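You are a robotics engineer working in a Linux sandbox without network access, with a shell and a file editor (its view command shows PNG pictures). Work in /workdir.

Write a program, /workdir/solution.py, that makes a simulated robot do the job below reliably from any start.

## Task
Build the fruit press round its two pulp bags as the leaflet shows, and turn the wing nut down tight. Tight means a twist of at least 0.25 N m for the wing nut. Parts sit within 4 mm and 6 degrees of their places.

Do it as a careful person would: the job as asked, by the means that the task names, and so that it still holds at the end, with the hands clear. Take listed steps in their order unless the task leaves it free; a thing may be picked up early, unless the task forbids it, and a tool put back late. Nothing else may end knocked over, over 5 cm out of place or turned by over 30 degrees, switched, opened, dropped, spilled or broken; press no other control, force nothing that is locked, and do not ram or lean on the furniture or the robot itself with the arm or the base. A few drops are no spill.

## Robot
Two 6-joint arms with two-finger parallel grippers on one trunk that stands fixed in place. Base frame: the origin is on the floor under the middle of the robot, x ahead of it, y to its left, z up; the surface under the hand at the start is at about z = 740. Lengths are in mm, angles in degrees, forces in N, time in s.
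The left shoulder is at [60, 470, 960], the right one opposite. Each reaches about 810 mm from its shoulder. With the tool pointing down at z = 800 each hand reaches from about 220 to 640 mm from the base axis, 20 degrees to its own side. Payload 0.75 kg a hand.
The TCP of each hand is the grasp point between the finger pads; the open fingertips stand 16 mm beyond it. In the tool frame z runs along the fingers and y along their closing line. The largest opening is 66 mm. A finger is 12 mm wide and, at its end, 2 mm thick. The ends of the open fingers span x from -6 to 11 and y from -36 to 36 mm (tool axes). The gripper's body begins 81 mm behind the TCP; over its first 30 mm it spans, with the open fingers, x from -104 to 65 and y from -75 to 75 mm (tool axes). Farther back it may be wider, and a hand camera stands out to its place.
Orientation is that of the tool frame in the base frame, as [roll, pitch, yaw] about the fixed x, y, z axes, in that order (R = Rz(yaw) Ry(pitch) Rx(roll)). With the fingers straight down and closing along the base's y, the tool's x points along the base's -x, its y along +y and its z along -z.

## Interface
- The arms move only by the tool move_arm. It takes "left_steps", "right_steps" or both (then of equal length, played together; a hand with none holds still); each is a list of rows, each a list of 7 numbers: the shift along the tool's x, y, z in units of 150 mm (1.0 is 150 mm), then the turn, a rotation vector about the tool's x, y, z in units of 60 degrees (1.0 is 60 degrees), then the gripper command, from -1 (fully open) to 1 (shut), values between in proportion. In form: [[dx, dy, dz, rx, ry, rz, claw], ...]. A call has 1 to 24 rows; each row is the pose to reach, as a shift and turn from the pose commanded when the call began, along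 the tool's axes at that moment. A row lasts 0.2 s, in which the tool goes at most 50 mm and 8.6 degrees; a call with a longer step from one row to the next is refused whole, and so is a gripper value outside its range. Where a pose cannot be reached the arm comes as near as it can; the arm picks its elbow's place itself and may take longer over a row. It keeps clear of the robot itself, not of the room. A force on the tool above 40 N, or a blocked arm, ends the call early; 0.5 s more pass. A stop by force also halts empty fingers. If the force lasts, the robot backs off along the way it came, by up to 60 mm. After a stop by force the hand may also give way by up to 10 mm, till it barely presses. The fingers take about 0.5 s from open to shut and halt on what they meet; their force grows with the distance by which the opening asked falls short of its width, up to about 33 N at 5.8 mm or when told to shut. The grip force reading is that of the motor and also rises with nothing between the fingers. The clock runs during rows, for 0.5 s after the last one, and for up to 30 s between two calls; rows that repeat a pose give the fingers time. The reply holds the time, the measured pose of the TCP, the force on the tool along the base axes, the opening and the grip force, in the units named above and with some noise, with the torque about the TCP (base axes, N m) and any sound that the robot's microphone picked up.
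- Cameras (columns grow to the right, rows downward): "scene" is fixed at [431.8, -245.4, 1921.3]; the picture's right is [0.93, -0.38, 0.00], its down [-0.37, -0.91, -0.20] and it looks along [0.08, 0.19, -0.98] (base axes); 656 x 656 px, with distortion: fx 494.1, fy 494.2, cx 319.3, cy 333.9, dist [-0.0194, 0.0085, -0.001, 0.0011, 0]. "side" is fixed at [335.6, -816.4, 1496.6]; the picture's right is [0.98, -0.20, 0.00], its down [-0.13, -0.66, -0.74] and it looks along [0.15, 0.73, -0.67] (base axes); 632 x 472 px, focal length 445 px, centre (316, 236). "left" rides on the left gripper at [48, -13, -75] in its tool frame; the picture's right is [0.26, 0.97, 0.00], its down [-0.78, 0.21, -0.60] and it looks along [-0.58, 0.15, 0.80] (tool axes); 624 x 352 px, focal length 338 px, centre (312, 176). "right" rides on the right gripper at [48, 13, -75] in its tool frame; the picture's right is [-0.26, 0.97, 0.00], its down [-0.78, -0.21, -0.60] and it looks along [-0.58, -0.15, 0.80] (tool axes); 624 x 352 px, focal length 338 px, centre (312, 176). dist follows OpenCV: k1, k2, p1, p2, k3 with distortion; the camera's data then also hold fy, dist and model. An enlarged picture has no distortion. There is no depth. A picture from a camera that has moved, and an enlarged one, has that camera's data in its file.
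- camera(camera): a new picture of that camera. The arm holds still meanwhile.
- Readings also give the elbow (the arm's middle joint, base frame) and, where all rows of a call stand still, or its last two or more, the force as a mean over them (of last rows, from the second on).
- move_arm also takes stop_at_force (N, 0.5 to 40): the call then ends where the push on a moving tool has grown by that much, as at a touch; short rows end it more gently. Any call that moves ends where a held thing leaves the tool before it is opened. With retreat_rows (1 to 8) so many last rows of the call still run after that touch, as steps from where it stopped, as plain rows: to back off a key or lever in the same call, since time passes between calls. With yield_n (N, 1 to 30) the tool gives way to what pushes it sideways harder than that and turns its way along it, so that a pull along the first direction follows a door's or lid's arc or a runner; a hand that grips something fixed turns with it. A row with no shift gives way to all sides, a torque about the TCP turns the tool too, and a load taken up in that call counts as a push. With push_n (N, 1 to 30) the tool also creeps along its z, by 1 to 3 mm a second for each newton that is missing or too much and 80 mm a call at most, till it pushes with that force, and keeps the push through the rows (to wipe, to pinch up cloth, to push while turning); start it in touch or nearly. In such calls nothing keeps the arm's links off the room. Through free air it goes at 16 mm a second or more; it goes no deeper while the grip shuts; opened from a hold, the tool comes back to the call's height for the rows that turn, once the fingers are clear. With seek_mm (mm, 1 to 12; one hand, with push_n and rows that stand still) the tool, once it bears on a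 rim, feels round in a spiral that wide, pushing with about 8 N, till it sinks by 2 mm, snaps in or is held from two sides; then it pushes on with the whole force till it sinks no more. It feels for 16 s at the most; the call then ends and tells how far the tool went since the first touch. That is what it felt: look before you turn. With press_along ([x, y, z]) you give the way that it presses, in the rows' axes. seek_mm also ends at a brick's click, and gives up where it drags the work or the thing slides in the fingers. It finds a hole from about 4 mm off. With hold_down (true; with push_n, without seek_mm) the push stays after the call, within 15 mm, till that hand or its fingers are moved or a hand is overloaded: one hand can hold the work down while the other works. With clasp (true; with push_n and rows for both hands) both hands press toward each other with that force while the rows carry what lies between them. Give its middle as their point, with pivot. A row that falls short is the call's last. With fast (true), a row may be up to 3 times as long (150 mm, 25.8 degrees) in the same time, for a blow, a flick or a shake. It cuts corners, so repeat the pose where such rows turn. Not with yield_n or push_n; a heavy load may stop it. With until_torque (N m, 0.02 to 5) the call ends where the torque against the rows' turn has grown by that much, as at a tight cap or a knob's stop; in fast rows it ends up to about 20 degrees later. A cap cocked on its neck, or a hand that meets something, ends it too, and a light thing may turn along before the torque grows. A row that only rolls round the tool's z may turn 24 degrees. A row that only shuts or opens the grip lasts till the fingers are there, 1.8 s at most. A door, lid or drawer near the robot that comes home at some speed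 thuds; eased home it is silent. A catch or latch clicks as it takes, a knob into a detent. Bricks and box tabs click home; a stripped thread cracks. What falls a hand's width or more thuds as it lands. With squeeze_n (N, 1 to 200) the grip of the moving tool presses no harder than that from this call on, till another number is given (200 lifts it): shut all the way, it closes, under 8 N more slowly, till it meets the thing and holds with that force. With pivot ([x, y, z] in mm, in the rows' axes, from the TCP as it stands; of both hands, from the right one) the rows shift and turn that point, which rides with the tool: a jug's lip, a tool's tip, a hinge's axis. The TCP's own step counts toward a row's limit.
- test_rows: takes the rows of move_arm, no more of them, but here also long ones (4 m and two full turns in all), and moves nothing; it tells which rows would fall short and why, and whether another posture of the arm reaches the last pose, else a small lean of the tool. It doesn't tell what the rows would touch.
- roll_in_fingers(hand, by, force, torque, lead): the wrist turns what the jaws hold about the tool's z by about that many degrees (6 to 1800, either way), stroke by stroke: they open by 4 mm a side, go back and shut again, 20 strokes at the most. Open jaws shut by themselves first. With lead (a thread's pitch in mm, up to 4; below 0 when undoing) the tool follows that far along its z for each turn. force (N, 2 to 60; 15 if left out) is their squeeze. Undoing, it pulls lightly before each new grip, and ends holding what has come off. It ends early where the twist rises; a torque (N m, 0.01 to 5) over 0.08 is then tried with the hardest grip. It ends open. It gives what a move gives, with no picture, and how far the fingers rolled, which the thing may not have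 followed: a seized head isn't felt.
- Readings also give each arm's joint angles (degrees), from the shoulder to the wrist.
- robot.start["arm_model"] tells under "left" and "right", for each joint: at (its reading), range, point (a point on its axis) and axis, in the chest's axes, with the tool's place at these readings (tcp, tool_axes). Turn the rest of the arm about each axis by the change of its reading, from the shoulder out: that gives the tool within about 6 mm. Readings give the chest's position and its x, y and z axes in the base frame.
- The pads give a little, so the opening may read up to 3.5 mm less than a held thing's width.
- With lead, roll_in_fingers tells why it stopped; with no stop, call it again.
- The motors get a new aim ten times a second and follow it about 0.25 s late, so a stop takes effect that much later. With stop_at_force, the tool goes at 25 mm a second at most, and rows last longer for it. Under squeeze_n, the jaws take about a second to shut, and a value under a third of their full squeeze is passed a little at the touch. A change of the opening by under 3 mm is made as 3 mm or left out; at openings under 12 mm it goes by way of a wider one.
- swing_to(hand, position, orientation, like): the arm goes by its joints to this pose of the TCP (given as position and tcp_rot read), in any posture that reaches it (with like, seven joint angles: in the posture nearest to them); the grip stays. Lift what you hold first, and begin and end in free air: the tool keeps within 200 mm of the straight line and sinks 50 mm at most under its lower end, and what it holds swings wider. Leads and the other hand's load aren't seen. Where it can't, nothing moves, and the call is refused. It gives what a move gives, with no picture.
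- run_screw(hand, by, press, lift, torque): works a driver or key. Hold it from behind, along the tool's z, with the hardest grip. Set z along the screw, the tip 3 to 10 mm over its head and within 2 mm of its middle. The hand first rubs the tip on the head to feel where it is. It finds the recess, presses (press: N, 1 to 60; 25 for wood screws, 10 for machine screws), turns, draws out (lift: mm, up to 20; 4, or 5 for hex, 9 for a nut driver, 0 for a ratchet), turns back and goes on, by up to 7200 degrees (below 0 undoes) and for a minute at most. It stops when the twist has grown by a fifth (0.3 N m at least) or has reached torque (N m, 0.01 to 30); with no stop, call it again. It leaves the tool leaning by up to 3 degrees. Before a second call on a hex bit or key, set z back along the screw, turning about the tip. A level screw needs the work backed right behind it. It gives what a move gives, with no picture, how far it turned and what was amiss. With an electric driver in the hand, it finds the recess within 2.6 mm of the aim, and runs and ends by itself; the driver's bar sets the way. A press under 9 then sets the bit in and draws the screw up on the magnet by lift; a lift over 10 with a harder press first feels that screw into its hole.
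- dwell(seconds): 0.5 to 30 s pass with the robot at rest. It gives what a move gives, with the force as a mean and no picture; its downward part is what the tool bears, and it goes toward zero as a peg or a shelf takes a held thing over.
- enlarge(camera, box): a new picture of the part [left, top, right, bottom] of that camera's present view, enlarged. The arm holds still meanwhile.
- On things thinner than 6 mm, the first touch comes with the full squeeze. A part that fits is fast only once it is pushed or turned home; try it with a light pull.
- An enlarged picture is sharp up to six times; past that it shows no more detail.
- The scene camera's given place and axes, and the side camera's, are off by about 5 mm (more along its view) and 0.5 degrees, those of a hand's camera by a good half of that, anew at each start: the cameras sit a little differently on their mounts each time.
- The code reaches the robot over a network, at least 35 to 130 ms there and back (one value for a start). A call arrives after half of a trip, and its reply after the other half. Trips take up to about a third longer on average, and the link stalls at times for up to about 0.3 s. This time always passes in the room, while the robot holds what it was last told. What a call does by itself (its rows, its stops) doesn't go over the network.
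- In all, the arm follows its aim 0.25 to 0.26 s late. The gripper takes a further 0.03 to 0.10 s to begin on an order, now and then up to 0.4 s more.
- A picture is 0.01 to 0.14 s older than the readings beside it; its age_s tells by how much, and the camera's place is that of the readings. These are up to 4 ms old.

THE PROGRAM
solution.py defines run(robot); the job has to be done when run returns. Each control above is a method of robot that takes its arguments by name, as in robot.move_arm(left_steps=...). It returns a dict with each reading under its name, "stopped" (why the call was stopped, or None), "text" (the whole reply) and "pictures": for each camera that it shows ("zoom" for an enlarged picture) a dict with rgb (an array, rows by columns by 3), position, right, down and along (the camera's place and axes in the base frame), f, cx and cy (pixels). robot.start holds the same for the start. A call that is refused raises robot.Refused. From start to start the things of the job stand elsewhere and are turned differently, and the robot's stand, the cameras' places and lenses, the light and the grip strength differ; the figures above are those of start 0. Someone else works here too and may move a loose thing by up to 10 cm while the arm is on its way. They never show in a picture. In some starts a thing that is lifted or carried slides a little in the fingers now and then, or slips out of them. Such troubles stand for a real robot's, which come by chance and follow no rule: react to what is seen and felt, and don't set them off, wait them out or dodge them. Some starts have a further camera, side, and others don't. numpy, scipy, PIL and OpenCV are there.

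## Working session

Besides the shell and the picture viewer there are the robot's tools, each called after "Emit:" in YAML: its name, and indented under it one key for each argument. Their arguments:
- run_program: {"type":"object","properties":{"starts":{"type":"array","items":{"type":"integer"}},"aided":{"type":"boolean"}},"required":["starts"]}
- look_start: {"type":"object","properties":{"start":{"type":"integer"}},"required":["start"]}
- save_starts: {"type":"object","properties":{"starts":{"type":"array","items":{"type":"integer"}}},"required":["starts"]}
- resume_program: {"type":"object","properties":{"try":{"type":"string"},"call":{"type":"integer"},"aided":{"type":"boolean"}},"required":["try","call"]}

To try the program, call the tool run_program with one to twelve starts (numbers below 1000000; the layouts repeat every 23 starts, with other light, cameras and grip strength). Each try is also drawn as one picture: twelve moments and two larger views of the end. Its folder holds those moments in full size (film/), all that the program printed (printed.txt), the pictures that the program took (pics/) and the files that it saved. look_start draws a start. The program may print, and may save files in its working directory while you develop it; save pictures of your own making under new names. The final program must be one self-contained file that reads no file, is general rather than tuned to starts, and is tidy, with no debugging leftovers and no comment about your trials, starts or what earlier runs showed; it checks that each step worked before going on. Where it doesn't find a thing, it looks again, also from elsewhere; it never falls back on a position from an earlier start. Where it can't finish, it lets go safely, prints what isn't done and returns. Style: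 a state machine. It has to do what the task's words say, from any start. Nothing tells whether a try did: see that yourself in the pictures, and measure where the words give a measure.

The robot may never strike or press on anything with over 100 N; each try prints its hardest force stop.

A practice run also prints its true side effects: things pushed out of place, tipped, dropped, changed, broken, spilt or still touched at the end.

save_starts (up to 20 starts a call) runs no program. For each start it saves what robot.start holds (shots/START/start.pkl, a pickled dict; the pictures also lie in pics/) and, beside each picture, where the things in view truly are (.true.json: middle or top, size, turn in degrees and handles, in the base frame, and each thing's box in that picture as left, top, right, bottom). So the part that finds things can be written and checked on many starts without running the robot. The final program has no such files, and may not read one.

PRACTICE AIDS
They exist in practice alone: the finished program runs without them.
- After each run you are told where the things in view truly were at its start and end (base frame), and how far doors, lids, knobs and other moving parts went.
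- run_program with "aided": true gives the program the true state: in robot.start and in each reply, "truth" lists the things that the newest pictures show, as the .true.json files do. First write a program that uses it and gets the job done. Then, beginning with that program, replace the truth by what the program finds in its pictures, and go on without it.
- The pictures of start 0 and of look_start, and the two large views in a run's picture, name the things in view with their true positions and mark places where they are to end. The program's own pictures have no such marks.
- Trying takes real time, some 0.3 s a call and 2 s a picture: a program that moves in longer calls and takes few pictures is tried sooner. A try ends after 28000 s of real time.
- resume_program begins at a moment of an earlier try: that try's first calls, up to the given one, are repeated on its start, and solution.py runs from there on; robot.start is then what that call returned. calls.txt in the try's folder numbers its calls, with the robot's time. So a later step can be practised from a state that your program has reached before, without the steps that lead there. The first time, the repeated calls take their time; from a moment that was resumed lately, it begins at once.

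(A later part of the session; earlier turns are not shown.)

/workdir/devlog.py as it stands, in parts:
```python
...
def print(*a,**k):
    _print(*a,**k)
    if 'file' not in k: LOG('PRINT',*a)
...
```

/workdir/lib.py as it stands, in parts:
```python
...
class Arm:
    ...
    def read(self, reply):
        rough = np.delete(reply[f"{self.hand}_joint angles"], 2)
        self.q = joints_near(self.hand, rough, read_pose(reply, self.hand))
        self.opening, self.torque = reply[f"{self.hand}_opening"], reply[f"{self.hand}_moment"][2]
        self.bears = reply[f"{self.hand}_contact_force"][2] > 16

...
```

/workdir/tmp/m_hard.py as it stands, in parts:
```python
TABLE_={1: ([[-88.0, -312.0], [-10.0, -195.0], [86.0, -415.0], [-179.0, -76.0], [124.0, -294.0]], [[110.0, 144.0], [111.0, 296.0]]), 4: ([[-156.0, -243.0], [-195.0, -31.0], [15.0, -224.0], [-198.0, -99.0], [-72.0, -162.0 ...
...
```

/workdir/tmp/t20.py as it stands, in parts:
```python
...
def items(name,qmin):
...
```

```bash
cd /workdir && grep -n "GROUND =\|MAT_COLUMN =\|^MAT\|^TABLE\|TRUNK" src/*.py | head; grep -n "def obstacles" -A14 src/60_cell.py; grep -n "STAVE = " -A6 src/25_parts.py; grep -n "^def hand_points" -B22 -A12 src/*.py | cut -d- -f3- | cut -c1-170
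```

```text
src/20_kit.py:5:TABLE, MAT, RACK, FLOOR, SPINDLE_TOP = 740.0, 752.0, 776.0, 818.0, 982.0
src/20_kit.py:6:MAT_OUTLINE = oblong(330, 860) + [-50, 0]
src/20_kit.py:10:GROUND = Solids.box((-255, 600), (-590, 590), (TABLE - 40, TABLE)) + Solids.prism(MAT_OUTLINE, TABLE - 10, MAT)
src/20_kit.py:11:MAT_COLUMN = Solids.prism(MAT_OUTLINE, 0, 2000)
src/40_arm_model.py:12:TRUNK = Solids.union([Solids.box((-250, 212), (-620, 620), (700, 866)),
src/60_cell.py:79:        self.scene, self.stands = base @ camera_pose(picture), RACK_SOLID + FURNITURE + TRUNK.at(base)
33:    def obstacles(self, but=None):
34-        return self.stands + bodies(part for part in self.loose + self.built if part is not but)
35-
36-    # Moving
37-
38-    def go(self, arm, q, extra=Solids()):
39-        """Swings an arm to the readings q, clear of everything; tells whether there was a way."""
40-        other = self.other(arm)
41-        extra = extra + other.solids() + (other.held.solids if other.load else Solids())
42-        stops = route(arm, q, self.obstacles() + GROUND + extra)
43-        if stops:
44-            arm.swing(*stops)
45-        return stops is not None
46-
47-    def park(self, arm, extra=Solids()):
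133:STAVE = Kind("stave", 10, plain(oblong(10, 30), 120, 1.05), 0.025, WOOD,
134-             [X, Z, Y, (1, 0, 1.1), (0, 1, 1.2), (1, 0.45, 0), (1, 0, 0.3)], spins(2, X),
135-             [(Y, (0, 0, z), 30, merit) for z, merit in ((0, 0), (25, 0), (42, 0), (52, 0), (55, -1))]
136-             + [(X, (0, y, z), 10, -y / 10) for y in (0, 8) for z in (0, 25, 42, 52)])
137-HOOP_WALL = 16.2
138-HOOP = Kind("hoop", 1, hoop_shape(), 0.12, RED, [Z], spins(24), [(X, (63.9, 0, 3), HOOP_WALL, 0)])
139-BAG = Kind("bag", 2, plain(segment(50.9, 11.9), 86, (0.7, 3.4, 5.6)), 0.15, PULP,


def finger_solids(opening):
    finger = FINGER_SOLID.at(shift(opening / 2 * Y))
    return finger + finger.at(np.diag([1.0, -1, 1, 1]))


def fill_hand():
    """Balls that fill a gripper with a margin: x, y, z, radius and the side of the jaw that they ride on."""
    dots = np.vstack([finger_points(np.array([16, 10, 3, -5.0]), 2), finger_points(np.array([-14, -24, -34.0]), 3),
                      finger_points(np.array([-46, -58, -70.0]), 4)])
    balls = [(x, side * y, z, 0.5 + 0.05 * (16 - z), side) for x, y, z in dots for side in (1, -1)]
    balls += [(x, y, -92, 21, 0) for x in (-17, 14) for y in np.linspace(-63, 63, 7)]
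    balls += [(x, y, z, 22, 0) for x, z in ((-89, -99), (-92, -117), (-70, -107)) for y in (-9, 9)]
    balls += [(53, y, -80, 18, 0) for y in (-13, 13)]
    return np.array(balls + [(-45, 0, -116, 22, 0), (-5, 0, -120, 33, 0), (0, 0, -155, 47, 0), (0, 0, -195, 41, 0)])


HAND_BALLS = fill_hand()
FOREARM_BALLS = np.array([(x, 0, 0, 38) for x in range(0, 281, 40)], float)


src/40_arm_model.py:205:def hand_points(tools, opening):
    """The middles of a gripper's balls, for tool poses and openings."""
    return apply(tools, HAND_BALLS[:, :3] + np.multiply.outer(opening / 2, np.outer(HAND_BALLS[:, 4], Y)))
```

```bash
cd /workdir && sed -n 8,18p src/40_arm_model.py; cat src/20_kit.py | sed -n 3,23p | cut -c1-150; python fv.py a 32:510 1-1 2>&1 | tail -1; ls runs/032_start510/ runs/032_start510/film | head -40
```

```text
LOWEST = np.array([-175, -103, 21, -177, -103, -177.0])
HIGHEST = np.array([175, 70, 177, 177, 125, 177.0])
PARKED = np.array([0, -45, 117, 0, 105, 0.0])
FULL_OPENING = 66.0
TRUNK = Solids.union([Solids.box((-250, 212), (-620, 620), (700, 866)),
                      *(Solids.prism(circle(100, 8) + (60, y), 830, 1010) for y in (-470, 470))])


def links(hand, q):
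    """The frames of the six joints and of the tool, in the robot's base frame."""
    side = SIDE[hand]
# ---------------------------------------------------------------- the bench

TABLE, MAT, RACK, FLOOR, SPINDLE_TOP = 740.0, 752.0, 776.0, 818.0, 982.0
MAT_OUTLINE = oblong(330, 860) + [-50, 0]
SOCKETS = [oblong(39.4, 19.2) + [38.2 + x, 258.2 + y] for x in (-33, 33) for y in range(-92, 93, 46)]
PEG = circle(5.6, 12) + [-165.3, -155.3]

GROUND = Solids.box((-255, 600), (-590, 590), (TABLE - 40, TABLE)) + Solids.prism(MAT_OUTLINE, TABLE - 10, MAT)
MAT_COLUMN = Solids.prism(MAT_OUTLINE, 0, 2000)
RACK_SOLID = (Solids.union(Solids.prism(outline, MAT - 10, RACK) for outline in SOCKETS)
              + Solids.prism(PEG, MAT - 10, MAT + 30))
BENCH = GROUND + RACK_SOLID
BENCH_EDGES = Edges.union([Edges.wall(MAT_OUTLINE, 0, MAT, "top", 16),
                           *(Edges.wall(outline, 0, RACK, "top", 14) for outline in SOCKETS)])
OTHER_EDGES = Edges.union([Edges.wall(oblong(900, 1180) + [195, 0], 0, TABLE, "top", 30),
                           Edges.wall(MAT_OUTLINE, TABLE, MAT, "foot", 16), Edges.wall(PEG, MAT, MAT + 30),
                           *(Edges.wall(outline, MAT, RACK, "foot sides", 14) for outline in SOCKETS),
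                           *(Edges.wall(oblong(31.4, 11.4)[::-1] + outline.mean(0), 0, RACK, "top", 14)
                             for outline in SOCKETS)])
# The counter beside the table and the leaflet's stand, with room for what lies on them.
FURNITURE = Solids.box((-300, 600), (-900, -600), (700, 830)) + Solids.box((370, 600), (-320, 320), (700, 1050))
runs/032_start510/:
calls.txt
data.pkl
film
film.png
fits
log.txt
pics
printed.txt
solution.py
start.pkl
states.pkl
survey161.jpg
survey161.pkl
survey24.jpg
survey24.pkl
survey240.jpg
survey240.pkl
survey255.jpg
survey255.pkl
survey280.jpg
survey280.pkl
survey295.jpg
survey295.pkl
survey318.jpg
survey318.pkl
survey341.jpg
survey341.pkl
survey356.jpg
survey356.pkl
survey379.jpg
survey379.pkl
survey402.jpg
survey402.pkl
survey425.jpg
survey425.pkl
survey448.jpg
survey448.pkl
survey471.jpg
survey471.pkl
```

```bash
cd /workdir && for d in runs/*_start{4,27,50,73,96,119,303}; do [ -d $d ] || continue; r=$(basename $d | cut -c1-3 | sed 's/^0*//'); s=${d##*start}; echo "== $r $s"; W=200 ./st $r $s 2>/dev/null | grep -A3 "stave\[-2[1-5][0-9] " | grep -v SURVEY | cut -c1-190 | head -14; done
```

```text
== 6 4
== 11 4
== 20 4
== 21 4
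== 22 4
== 23 4
== 26 4
73s c58 PICK stave[-222 132 761] right w30 pad[3 -0 53] dir[-0.2,0.18,-0.96] q[58 55 59 25 62 146] then None score 13.4 skew 0
117s c68 PRINT PICK: the right hand did not get hold of the stave
154s c96 NUDGE side stave[-242 134 745] left tip[-247 62 747] dir[-0.51,-0.2,-0.84] stroke[-27 122 0] to[-239 245 745] score -0.3
226s c134 PICK stave[-255 262 744] left w30 pad[3 0 -26] dir[-0.34,-0.41,-0.84] q[25 27 130 -138 -44 31] then right score 0.1 skew 29
260s c147 STOPPED row 2 (left hand): the force on the tool passed its limit at 42 N (the readings are from after the stop)
260s c147 PRINT PICK: the left arm stopped: stopped in row 2 (left hand): the force on the tool passed its limit at 42 N (the readings are from after the stop)
336s c207 NUDGE side stave[-254 262 746] left tip[-268 315 750] dir[-0.46,-0.29,-0.84] stroke[19 6 0] to[-244 268 746] score 3.4
373s c213 PRINT NUDGE: the stave lies otherwise than it seemed
406s c241 NUDGE side stave[-253 261 745] left tip[-264 190 745] dir[-0.46,-0.29,-0.84] stroke[-4 95 0] to[-244 353 745] score 1.8
466s c277 PICK stave[-248 360 746] left w30 pad[2 -0 -2] dir[-0.39,-0.63,-0.67] q[2 33 131 -136 -58 15] then right score 6.0 skew 13
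491s c287 STOPPED row 2 (left hand): the force on the tool passed its limit at 41 N (the readings are from after the stop)
491s c287 PRINT PICK: the left arm stopped: stopped in row 2 (left hand): the force on the tool passed its limit at 41 N (the readings are from after the stop)
522s c316 PICK stave[-248 362 745] left w30 pad[3 -0 -1] dir[-0.28,-0.2,-0.94] q[19 22 134 20 40 41] then right score 3.9 skew 26
542s c325 STOPPED row 2 (left hand): the force on the tool passed its limit at 41 N (the readings are from after the stop)
== 11 27
== 20 27
== 21 27
== 23 27
== 19 50
610s c505 PICK stave[-253 155 748] left w30 pad[3 -0 52] dir[-0.19,-0.02,-0.98] q[58 40 91 8 56 -42] then None score 9.8 skew 0
632s c518 PRINT PICK: the left hand did not get hold of the stave
666s c545 PICK stave[81 127 758] left w30 pad[2 0 -50] dir[0.64,-0.07,-0.76] q[37 63 51 -38 36 50] then right score 9.4 skew 26
--
753s c603 PICK stave[-224 131 753] right w30 pad[2 0 -54] dir[0.04,0.55,-0.83] q[60 43 91 -130 -21 92] then None score 4.2 skew 27
776s c618 PUT [-55 -18 852] drop 16 q[59 28 91 -64 42 -82] score 0.5
779s c619 REFUSED swing_to it found no way there; nothing moved
802s c645 PICK hoop[-132 328 761] left w16 pad[55 -32 3] dir[-0.27,-0.72,-0.64] q[6 45 95 48 70 -140] then None score 10.6 skew 0
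== 24 73
715s c583 PICK stave[-223 131 754] left w30 pad[0 0 0] dir[-0.07,-0.7,-0.71] q[42 33 124 -87 -35 14] then right score 3.9 skew 27
740s c595 STOPPED row 3 (left hand): the held thing left the tool
740s c595 PRINT PICK: the left arm stopped: stopped in row 3 (left hand): the held thing left the tool
783s c625 PICK stave[-231 131 748] right w30 pad[3 0 -24] dir[-0.03,0.55,-0.83] q[62 54 68 -140 -33 -76] then None score 0.9 skew 29
810s c638 PRINT PICK: the right hand meets something on its way to the stave
851s c667 PICK stave[-233 132 749] left w30 pad[3 0 -53] dir[-0.04,-0.29,-0.95] q[46 25 123 29 26 77] then right score 2.2 skew 26
870s c676 PRINT PICK: the left hand meets something on its way to the stave
938s c733 PICK stave[-234 132 746] right w30 pad[3 -0 1] dir[-0.08,0.76,-0.64] q[58 51 85 -81 -29 40] then None score -2.4 skew 35
960s c744 PRINT PICK: the right hand meets something on its way to the stave
999s c772 PRINT CHOOSE: no stave can be taken
== 27 119
841s c657 NUDGE side stave[-224 131 752] left tip[-229 203 750] dir[-0.5,-0.22,-0.84] stroke[-28 -91 -0] to[-225 49 755] score 10.3
864s c665 PRINT NUDGE: the stave is not where it was
902s c695 NUDGE side stave[-224 131 752] left tip[-223 203 753] dir[-0.5,-0.22,-0.84] stroke[-28 -91 -0] to[-231 44 753] score -7.2
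922s c700 PRINT NUDGE: the stave is not where it was
956s c727 NUDGE top stave[-224 131 752] left tip[-231 129 762] dir[-0.17,-0.08,-0.98] stroke[-6 19 0] to[-230 150 745] score 2.4
1034s c765 PICK stave[-225 137 752] right w30 pad[2 -0 54] dir[-0.08,0.43,-0.9] q[58 47 80 37 34 98] then None score 3.2 skew 35L
1059s c775 PRINT PICK: the right hand did not get hold of the stave
1092s c803 PICK stave[-231 154 755] right w10 pad[0 9 55] dir[-0.06,0.87,-0.49] q[54 48 96 126 35 -143] then None score 5.7 skew 0
1112s c814 PUT [-55 -18 852] drop 16 q[34 38 59 37 71 106] score 1.5
1144s c843 PICK hoop[-132 328 762] left w16 pad[-62 -17 3] dir[0.2,-0.61,-0.77] q[16 21 145 -79 -33 22] then None score 12.3 skew 0
1161s c856 PUT [0 0 907] drop 7 q[44 42 58 -150 -56 117] score 0.1
== 31 303
73s c58 NUDGE side stave[-223 131 753] left tip[-224 59 752] dir[-0.27,-0.26,-0.93] stroke[-27 91 0] to[-229 218 754] score 8.3
160s c103 PICK stave[-253 228 744] left w30 pad[0 0 -42] dir[-0.18,-0.33,-0.93] q[32 24 133 41 32 33] then right score 2.3 skew 41
195s c117 EXAMINE stave 
202s c124 EXAMINED moved [0 0.7 0.6 1.9 1.4 0.1] pad [-1.1 -0.9 -59.1]
202s c124 HAND_OVER stave[-185 28 920] right w30 pad[0 0 52] dir[-0.48,0.86,-0.15] q[36 34 105 98 77 134] then None score 4.7 skew 0
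```

```bash
cd /workdir && sed -n 1,175p src/70_skills.py
```

```text
# ---------------------------------------------------------------- handling parts

# How far off a part may be at first and at worst: on the bench, in the other hand, in the jaws, in the press.
ON_BENCH = (2.5, 2.5, 2, 2.5, 2.5, 3), (10, 10, 4, 6, 6, 12)
OFFERED = (2, 2, 2, 2.5, 2.5, 2.5), (6, 6, 6, 10, 10, 10)
IN_JAWS = (2.5, 1.5, 2.5, 3, 4, 3), (7, 3, 7, 9, 18, 9)
JUST_SEEN = (1.5, 1.5, 1.5, 1.5, 2, 1.5), (5, 3, 5, 5, 15, 5)
IN_PLACE = (2, 2, 2, 2, 2, 3), (7, 7, 14, 10, 10, 10)
# A bag shows only its top in the press, but stands upright there.
UPRIGHT = (3, 3, 2, 0.3, 0.3, 4), IN_PLACE[1]
# How far off a part may be that has slipped in the jaws.
ASTRAY = (8, 2, 8, 5, 7, 5)
# How far a bag drifts away from the hand as it drops into the press.
DRIFT = 1.2
# The parts that can be shifted once they lie in the press, and the misfit up to which a part sits well.
SHIFTABLE, WELL = (BAG, BOARD, BLOCK), 0.7


def in_place(part):
    return UPRIGHT if part.kind is BAG else IN_PLACE


def check_hold(arm):
    """Makes sure that the load is still between the jaws."""
    if arm.opening < 4:
        kind = arm.load.kind
        arm.hold(None)
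        raise Trouble(f"the {kind.name} has left the {arm.hand} hand")


def close_in(cell, taking, sigmas, cover):
    """From the outer end of its way in, an arm comes up to the part, measuring it as it goes.
    The farther the part seems to be from where it was, the more clearly it has to show."""
    arm, part, views = taking.arm, taking.part, []
    guess, obstacles = Part(part.kind, part.pose), cell.obstacles(part)
    for offset in taking.way.shifts[::-1]:
        arm.glide(shift(offset) @ taking.tool)
        views.append(arm.picture(cover))
        views[-1].doubt = Calibration.SCATTER
        seen = cell.measure(guess, views, shift(guess.middle), *sigmas, obstacles)
        found = seen.quality > CLEAR_FIT + np.interp(np.linalg.norm(seen.middle - guess.middle), (10, 20), (0, 0.2))
        if found:
            part.pose = seen.pose
    if not found:
        raise Trouble(f"the {part.kind.name} is not where it was")
    around = obstacles + cover + GROUND.grown(-4)
    if around.gap(hand_points(taking.tool, taking.opening), HAND_BALLS[:, 3], 0).min() < -4:
        raise Trouble(f"the {part.kind.name} lies otherwise than it seemed")
    arm.settle(shift(taking.way.shifts[0]) @ taking.tool, PAD, 3.0, 3, 1.0)
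    if arm.bears:
        raise Trouble(f"the {arm.hand} hand meets something above the {part.kind.name}")
    arm.glide(taking.tool, pace=10)


def take(cell, taking, sigmas, cover):
    """An arm closes in on the part and grips it. The jaws may roll a stave onto its other side."""
    arm, part = taking.arm, taking.part
    close_in(cell, taking, sigmas, cover)
    arm.settle(taking.tool, PAD, 1.5, 2)
    if np.linalg.norm(arm.miss(taking.tool, PAD)) > 9:
        raise Trouble(f"the {arm.hand} hand meets something on its way to the {part.kind.name}")
    grasp = inv(part.pose) @ arm.tool
    arm.set_jaws(0)
    arm.width = taking.width
    if part.kind is STAVE and abs(arm.opening - arm.width) > 10:
        grasp, taking.grasp, arm.width = turn(Z, 90) @ grasp, turn(Z, 90) @ taking.grasp, 40 - arm.width
    if not -8 < arm.opening - arm.width < 9:
        raise Trouble(f"the {arm.hand} hand did not get hold of the {part.kind.name}")
    arm.hold(Part(part.kind, inv(grasp)))


def load_views(cell, arm):
    """Views of the load from the hand's own camera and from the scene camera."""
    check_hold(arm)
    other = cell.other(arm).solids()
    views = [arm.picture(other), cell.zoom(arm.held.middle, 120, (arm.solids() + other).grown(3))]
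    views[0].doubt, views[1].doubt = np.zeros((6, 6)), 4 * views[1].doubt
    return views


def seat(arm, T):
    """Notes that the load is at the world pose T."""
    arm.load.pose, arm.width = inv(arm.tool) @ T, max(arm.width, arm.opening + 1)
    # A block's two sides differ by less than a picture shows; the opening tells which one the jaws hold.
    if arm.load.kind is BLOCK and (arm.opening > 22.1) != (abs(arm.load.pose[1, 2]) > 0.7):
        arm.load.pose = arm.load.pose @ turn(Y, 90)


def look_in_hand(cell, arm, grasp=None):
    """Finds how the load sits in the jaws, which may have squared it to a grasp.
    Tells whether it shows clearly, and much as it was when they shut."""
    views, before = load_views(cell, arm), arm.load.pose
    expected = Part(arm.load.kind, arm.tool @ (before if grasp is None else inv(grasp)))
    seen = cell.measure(expected, views, arm.tool @ shift(PAD), *IN_JAWS, Solids())
    seat(arm, seen.pose if seen.quality > CLEAR_FIT else expected.pose)
    return seen.quality > CLEAR_FIT and gone(arm.tool @ before, seen.pose) < 12


def examine(cell, arm):
    """Holds the load out in two postures, and finds it however it has swivelled or slid in the jaws."""
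    cell.park(cell.other(arm))
    tools, q = plan_showing(arm, cell.obstacles())
    cell.travel(arm, q)
    views = []
    for tool in tools:
        before = arm.tool
        arm.glide(tool, spin=7)
        for view in views:
            view.move(arm.tool @ inv(before))
        views += load_views(cell, arm)
    kind, pad = arm.load.kind, arm.tool @ shift(PAD)
    fits = {angle: Fit(kind.edges, pad @ turn(Y, angle) @ inv(pad) @ arm.held.pose, views, pad, spread(ASTRAY),
                       body=kind.core).solve((6, 4, 3, 2), count=480, keep=2) for angle in range(-180, 180, 15)}
    worth = {fit: fit.merit - 0.2 * fit.count - abs(angle) / 25 for angle, fit in fits.items()
             if HAND_SOLID.distance(apply(inv(arm.tool) @ fit.pose, kind.dots), 0).min() > -3}
    best = max(worth, key=worth.get, default=None)
    if not best or best.quality < CLEAR_FIT * kind.contrast:
        raise Trouble(f"the {kind.name} does not show clearly in the hand")
    seat(arm, best.pose)


def back_off(cell, arm, liked, extra=Solids()):
    """Moves an arm, with its load, out of a tight spot."""
    way = way_out(arm, arm.tool, arm.q, arm.opening, cell.obstacles() + extra, liked, arm.load)
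    try:
        arm.glide(*(way.outward(arm.tool) if way else [shift(50 * unit(liked[0])) @ arm.tool]))
    except OutOfReach:
        arm.swing(arm.q + 7 * LIFT)


def work_loose(arm):
    """Pulls gently and steadily on a stave that may be jammed upright, till it has crept free."""
    start, risen = arm.tool, 0.0
    for _ in range(100):
        arm.glide(shift((risen + 1) * Z) @ start, forces=10 * Z)
        arm.read(arm.robot.dwell(seconds=2))
        before, risen = risen, arm.miss(start, PAD)[2]
        if risen > min(before + 10, 45):
            return
    raise Trouble("it is jammed")


def lift(cell, arm):
    """Lifts the load off the bench; lets go of it if it is stuck."""
    held = arm.held
    try:
        if jammed(held):
            work_loose(arm)
        back_off(cell, arm, [Z])
    except Trouble as trouble:
        arm.glide(arm.tool, free=False)
        arm.hold(None)
        raise Trouble(f"the {held.kind.name} does not come up: {trouble}") from trouble


def pick(cell, taking):
    """Picks a part up; tells whether it sits in the jaws as planned."""
    arm = taking.arm
    arm.set_jaws(taking.opening)
    cell.travel(arm, taking.way.q[-1], taking.way.q)
    take(cell, taking, ON_BENCH, cell.other(arm).solids())
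    cell.loose.remove(taking.part)
    lift(cell, arm)
    return look_in_hand(cell, arm, taking.grasp)


def hover(cell, nudge, sigmas):
    """Brings the fingertips to just off the part."""
    arm = nudge.arm
    cell.park(cell.other(arm))
    arm.set_jaws(nudge.opening)
    cell.travel(arm, nudge.way.q[-1])
    close_in(cell, nudge, sigmas, cell.other(arm).solids())
```

```bash
cd /workdir; sed -n 175,235p src/70_skills.py; cat tmp/m_exp.py; ls -t tmp/m_*.py | head -5; diff <(cat runs/031_start303/solution.py | tail -40) /dev/null | cut -c1-170
```

```text
    close_in(cell, nudge, sigmas, cell.other(arm).solids())
    arm.settle(nudge.tool, FINGERTIP, 1.5, 2)


def drag(nudge, stroke, tolerance, press, pace):
    """Touches the part and makes a stroke bit by bit, pressing down, then aims farther till the fingertips have
    got there. Gives up where they slip down off the part, or fall far behind."""
    arm, force = nudge.arm, -press * Z
    touching = shift(nudge.touch) @ nudge.tool
    arm.glide(touching, pace=6, forces=force)
    start, lead, bits = arm.tool, 0 * Z, int(np.linalg.norm(stroke) / 20) + 1
    for bit in range(1, bits + 10):
        if arm.miss(touching, FINGERTIP)[2] < -9:
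            break
        there = shift(stroke * min(bit / bits, 1)) @ start
        arm.glide(shift(lead) @ there, pace=pace if bit <= bits else 50, forces=force)
        miss = arm.miss(there, FINGERTIP) * [1, 1, 0]
        if np.linalg.norm(lead - miss) > 40 or (bit >= bits and np.linalg.norm(miss) < tolerance):
            break
        lead = lead - miss.clip(-10, 10) * (bit >= bits)
    arm.glide(arm.tool, forces=force)
    arm.glide(arm.tool, shift(-nudge.touch) @ arm.tool, forces=0 * Z)


def nudge_part(cell, nudge):
    """Slides a part along the bench, or stands it up. By its top, a part follows a light, quick stroke best,
    but one that leans needs a firm one."""
    arm, part = nudge.arm, nudge.part
    change, axes = nudge.outcome @ inv(part.pose), [unit(nudge.stroke), -Z]
    hover(cell, nudge, ON_BENCH)
    if nudge.tips:
        arm.glide(*shift(nudge.touch + TIPPING[:, :2] @ axes) @ nudge.tool, pace=7.5, forces=TIPPING[:, 2:] @ axes)
    else:
        style = (1, 6) if not nudge.on_top else (2.4, 25) if unit(nudge.touch)[2] < -0.97 else (4.5, 6)
        drag(nudge, nudge.stroke, min(np.linalg.norm(nudge.stroke) / 5, 6), *style)
    part.pose, part.quality = change @ part.pose, 0.0
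    back_off(cell, arm, backward(arm.tool))


def adjust(cell, nudge, goal):
    """Drags a part in the press to its goal."""
    hover(cell, nudge, in_place(nudge.part))
    tip = apply(nudge.tool, FINGERTIP[None])
    drag(nudge, (apply(goal @ inv(nudge.part.pose), tip) - tip)[0] * [1, 1, 0], 0.8, 4, 6)
    back_off(cell, nudge.arm, backward(nudge.arm.tool))


def hand_over(cell, giver, q, taking):
    """The giver holds its load out at the readings q, and the other arm takes it; tells whether it sits as planned."""
    taker = taking.arm
    if giver.room(q, taker.solids()) < 25:
        cell.park(taker)
    cell.travel(giver, q)
    giver.glide(giver.calibration.tool(q))
    if not look_in_hand(cell, giver):
        raise Trouble(f"the {giver.load.kind.name} has moved in the hand")
    taking.part.pose = giver.held.pose
    taker.set_jaws(taking.opening)
    if not cell.go(taker, taking.way.q[-1]):
        raise Trouble(f"the {taker.hand} arm finds no way to the other hand")
    try:
def main(b):
    D.cap=2700
    b.run()
tmp/m_exp.py
tmp/m_hard.py
tmp/m_drag.py
tmp/m_19.py
tmp/m_tips.py
1,40d0
<         b=Builder(spy)
<         if src:
<             S=pickle.load(open(folder+'/states.pkl','rb')); key=[k for k in S if k[0]==call][-1]; restore(b,S[key]); b.jobs=b.jobs[len(b.jobs)-S[key]['left']:]; D.calls
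<         main(b)
<     except Enough: _print('cut off'); LOG('cut off')
<     except Exception: LOG(traceback.format_exc()); _print(traceback.format_exc()[-600:])
<     finally:
<         pickle.dump(dict(servo=D.servo,fits=D.fits),open('data.pkl','wb')); pickle.dump(D.states,open('states.pkl','wb'))
<         _print(f'time {D.time:.0f} calls {D.calls} pics {D.pics} cpu {time.process_time():.0f}'); LOG({k:round(v) for k,v in D.real.items()})
< KIND={k.name:k for k in KINDS+(BASE,)}
< def restore(b,s):
<     c=b.cell; P=lambda ps:[Part(KIND[n],np.array(T),q) for n,T,q in ps]
<     c.loose,c.built,c.scene=P(s['loose']),P(s['built']),s['scene']; c.close_up=s['close_up']; c.stands=RACK_SOLID+FURNITURE+TRUNK.at(s['arms'][0]['cal']['base'])
<     for a,t in zip(c.arms,s['arms']):
<         a.aim,a.q,a.claw,a.opening,a.width=t['aim'],t['q'],t['claw'],t['opening'],t['width']; a.calibration.__dict__.update(t['cal']); a.slack.__dict__.update(t['slack'
<         a.load=t['load'] and P([t['load']])[0]
< TABLE_={1: ([[-88.0, -312.0], [-10.0, -195.0], [86.0, -415.0], [-179.0, -76.0], [124.0, -294.0]], [[110.0, 144.0], [111.0, 296.0]]), 4: ([[-156.0, -243.0], [-195.0, -31
< def main(b):
<     D.cap=900
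<     b.start(); b.survey(); c=b.cell
<     mine=np.array([p.middle[:2] for p in c.loose if p.kind.name in('board','block','plate')])
<     l=min(TABLE_,key=lambda l:np.linalg.norm(np.array(TABLE_[l][0])[:,None]-mine,axis=2).min(1).mean())
<     hard=np.array(TABLE_[l][1]).reshape(-1,2)
<     staves=[p for p in c.loose if p.kind is STAVE]
<     mark=[min(staves,key=lambda p:np.linalg.norm(p.middle[:2]-h)) for h in hard]
<     bags=[]
<     easy=[p.middle.copy() for p in c.loose if p not in mark and p not in bags and p.kind in(STAVE,BAG)]
<     LOG('LAYOUT',l,[p.middle.round() for p in mark+bags])
<     b.jobs=LEAFLET[12:12+len(bags)]+LEAFLET[1:1+len(mark)]
<     b.jobs=LEAFLET[1:1+len(mark)]+LEAFLET[12:12+len(bags)]
<     plan_for=b.plan_for
<     def only(parts):
<         parts=[p for p in parts if min(np.linalg.norm(p.middle-e) for e in easy)>14]
<         return plan_for(parts) if parts else None
<     b.plan_for=only
<     b.crank=b.finish
<     Builder.PATIENCE=9
<     b.run(State.CHOOSE)
< def _loose(r,b,cell,arm): LOG('WORK LOOSE',r,arm.held.middle)
< wrap(globals(),'work_loose',_loose)
```

```bash
cd /workdir && grep -n "def glide" -A48 src/45_arm.py | cut -d- -f2- ; grep -n "def settled" -A22 src/*.py | cut -d- -f3-; grep -n "^PAD\|^FINGER_SOLID\|^def finger_points" -A3 src/40_arm_model.py
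```

```text
183:    def glide(self, *tools, pace=14.0, spin=4.0, free=True, forces=None, **options):
        """Moves the tool on straight lines through world poses, by up to pace mm and spin degrees a row.
        Free: it touches nothing. forces: what it is to exert at each of the poses."""
        path, changes, pushes, here = [self.q], [], [self.push], self.tool
        for T, force in zip(tools, np.broadcast_to(0.0 if forces is None else forces, (len(tools), 3))):
            step, first = twist(inv(here) @ T), len(path) - 1
            sizes = np.linalg.norm([step[:3], step[3:], force - pushes[-1]], axis=1)
            count = int((sizes / [pace, spin, 2.5]).max()) + 1
            pushes += list(np.linspace(pushes[-1], force, count + 1)[1:])
            for stop in between(here, T, np.arange(1, count + 1) / count):
                path.append(self.joints(stop, path[-1]))
                changes.append(path[-1] - path[max(first, len(path) - 1 - int(20 / pace + 1))])
            here = T
        q = np.array(path[1:])
        strain = self.slack.strain(q, pushes[1:] @ self.calibration.base[:3, :3])
        aims = q - self.slack.lag(q, np.array(changes)) + strain
        self.push = 0 * Z
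        self.play(forward(self.hand, np.vstack([aims, aims[-1]])), **options)
        self.push = pushes[-1]
        if free and forces is None:
            if np.linalg.norm(self.miss(here, PAD)) > 20:
                self.play(forward(self.hand, aims[::-1]))
                raise Trouble(f"the {self.hand} arm has run into something")
            self.slack.learn(aims[-1], self.q, changes[-1], np.abs(path[-1] - path[0]).sum())

    def miss(self, T, point):
        """Where a point (tool frame) is, from where it would be with the tool at T."""
        return (self.tool - T)[:3] @ np.append(point, 1)

    def settle(self, T, point, tolerance, tries=4, height=0.4):
        """Aims at T again until a point (tool frame) is near enough; height tells how much its height counts."""
        for _ in range(tries):
            if np.linalg.norm(self.miss(T, point) * [1, 1, height]) < tolerance or self.bears:
                break
            self.glide(T)

    def lower(self, T, point):
        """Lowers the tool to T, pushing a little where it stays high; tells whether a point (tool frame) got there."""
        push = 0.0
        for _ in range(3):
            self.glide(shift(-push * Z) @ T, pace=7, free=False)
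            miss = self.miss(T, point)
            if not 2.5 < miss[2] < 9:
                break
            push += min(miss[2], 5)
        return miss[2] < 3.5 and np.hypot(*miss[:2]) < 7

    def set_jaws(self, opening):
        claw, aims = float(np.clip(1 - 2 * opening / FULL_OPENING, -1, 1)), np.array([self.aim] * 2)
src/35_finder.py:23:def settled(kind, T):
    """How a part comes to lie from the pose T with only the bench under it: level, or leaning on the mat's edge."""
    ups = np.vstack([np.eye(3), -np.eye(3)]) @ T[:3, :3].T
    up = ups[(ups[:, 2] / np.tile(np.ptp(kind.corners, axis=0), 2)).argmax()]
    R = Rotation.align_vectors([Z], [up])[0].as_matrix() @ T[:3, :3]
    level = pose(R, [*T[:2, 3], MAT - (kind.corners @ R[2]).min()])
    outward, beyond = mat_edge(T[:3, 3])
    if beyond <= 0 or MAT_COLUMN.distance(apply(level, kind.dots), 1).min() > -1:
        return shift((beyond > 0) * (TABLE - MAT) * Z) @ level
    hinge = np.append(T[:2, 3], MAT) - beyond * outward
    poses = shift(hinge) @ turn(np.cross(Z, outward), np.arange(0, 60, 0.5)) @ shift(-hinge) @ level
    return poses[(apply(poses, kind.corners)[..., 2].min(1) < TABLE).argmax()]


def lookalikes(part):
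    """Poses in which a stave at the mat's edge would look much the same from above."""
    outward, beyond = mat_edge(part.middle)
    if part.kind is not STAVE or not -12 < beyond < 30 or part.middle[2] > MAT + 16:
        return np.zeros((0, 4, 4))
    poses = np.array([settled(STAVE, shift((far - beyond) * outward) @ part.pose)
                      for far in (-5, 2, 7, 14, 26) if abs(far - beyond) < 15])
    poses[:, :2, 3] = part.middle[:2]
    return poses
168:PAD = np.array([5.5, 0, 11])
169-
170-
171:def finger_points(zs, across):
172-    """Points on the inner and outer face of the finger on the +y side, with the jaws shut."""
173-    low, high, outer = (np.interp(-zs, -FINGER[:, 0], FINGER[:, i]) for i in (1, 2, 3))
174-    return np.array([(x, y, z) for z, a, b, o in zip(zs, low, high, outer)
--
178:FINGER_SOLID = Solids.union(Solids.hull(finger_points(FINGER[i:i + 2, 0], 2)) for i in range(len(FINGER) - 1))
179-HAND_SOLID = (Solids.box((-33, 30), (-75, 75), (-106, -78)) + Solids.box((-104, -33), (-22, 22), (-130, -85))
180-              + Solids.box((-36, 30), (-38, 38), (-215, -106)) + Solids.box((25, 65), (-25, 25), (-92, -69)))
181-FOREARM_SOLID = Solids.box((0, FOREARM + 20), (-32, 32), (-32, 32))
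```

```bash
cd /workdir && grep -n "^def mat_edge" -A8 src/*.py | cut -d- -f3-; sed -n 160,168p src/40_arm_model.py; cat tmp/m_hard.py | cut -c1-200 | sed -n 1,30p; python - <<'EOF'
src=open('/workdir/tmp/m_hard.py').read().split('\n')[0]
exec(src); print({k:v[1] for k,v in TABLE_.items()})
EOF
cat tools_sub.py; grep -n "def pointing" -A3 src/50_planner.py
```

```text
src/35_finder.py:16:def mat_edge(point):
    """The outward direction of the mat's nearest edge, and how far beyond that edge a point is."""
    outward = heading(np.arange(0, 360, 90))
    beyond = outward @ point - (MAT_OUTLINE @ outward[:, :2].T).max(0)
    return outward[beyond.argmax()], beyond.max()


def settled(kind, T):
    """How a part comes to lie from the pose T with only the bench under it: level, or leaning on the mat's edge."""
            self.values = self.values + self.covariance @ ((weighted @ error).sum(0)[:, 0] - prior @ self.values)


# ---------------------------------------------------------------- the hands' shape

# The outline of a finger: for each z, from and to which x it goes and its outer face beyond the pad's.
FINGER = np.array([(16, 0.5, 10.5, 2), (0, -6, 11.5, 9), (-35, -19, 17, 23), (-62, -27, 28, 26), (-78, -20, 22, 26)])
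FINGER_SLANT = 0.085
PAD = np.array([5.5, 0, 11])
TABLE_={1: ([[-88.0, -312.0], [-10.0, -195.0], [86.0, -415.0], [-179.0, -76.0], [124.0, -294.0]], [[110.0, 144.0], [111.0, 296.0]]), 4: ([[-156.0, -243.0], [-195.0, -31.0], [15.0, -224.0], [-198.0, -9
def main(b):
    D.cap=900
    b.start(); b.survey(); c=b.cell
    mine=np.array([p.middle[:2] for p in c.loose if p.kind.name in('board','block','plate')])
    l=min(TABLE_,key=lambda l:np.linalg.norm(np.array(TABLE_[l][0])[:,None]-mine,axis=2).min(1).mean())
    hard=np.array(TABLE_[l][1]).reshape(-1,2)
    staves=[p for p in c.loose if p.kind is STAVE]
    mark=[min(staves,key=lambda p:np.linalg.norm(p.middle[:2]-h)) for h in hard]
    bags=[]
    easy=[p.middle.copy() for p in c.loose if p not in mark and p not in bags and p.kind in(STAVE,BAG)]
    LOG('LAYOUT',l,[p.middle.round() for p in mark+bags])
    b.jobs=LEAFLET[12:12+len(bags)]+LEAFLET[1:1+len(mark)]
    b.jobs=LEAFLET[1:1+len(mark)]+LEAFLET[12:12+len(bags)]
    plan_for=b.plan_for
    def only(parts):
        parts=[p for p in parts if min(np.linalg.norm(p.middle-e) for e in easy)>14]
        return plan_for(parts) if parts else None
    b.plan_for=only
    b.crank=b.finish
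    Builder.PATIENCE=9
    b.run(State.CHOOSE)
def _loose(r,b,cell,arm): LOG('WORK LOOSE',r,arm.held.middle)
wrap(globals(),'work_loose',_loose)
{1: [[110.0, 144.0], [111.0, 296.0]], 4: [[82.0, 126.0], [-224.0, 131.0]], 7: [[181.0, 347.0], [119.0, 279.0]], 9: [], 10: [], 15: [[20.0, 131.0], [131.0, 180.0]], 16: [], 17: [[-44.0, 140.0], [121.0, 226.0]], 18: [[77.0, 101.0], [103.0, 139.0]], 19: [[0, 189]]}
def sub(p,a,b,n=1):
    p=p if '/' in p or p.endswith('.py') else __import__('glob').glob(f'/workdir/src/{p}*.py')[0]
    s=open(p).read(); assert s.count(a)>=1,(p,a); open(p,'w').write(s.replace(a,b) if n==0 else s.replace(a,b,n))
def swap(p,start,end,new):
    """replace from the text start up to (not including) the text end"""
    p=p if '/' in p or p.endswith('.py') else __import__('glob').glob(f'/workdir/src/{p}*.py')[0]
    s=open(p).read(); i=s.index(start); j=s.index(end,i+1) if end else len(s); open(p,'w').write(s[:i]+new+s[j:])
263:def pointing(azimuths, pitch, flip):
264-    """Tool orientations that point inward from some azimuths, pitched down, with the closing line level."""
265-    return turn(Z, azimuths) @ turn(Y, -90 - pitch) @ turn(Z, flip)
266-
```

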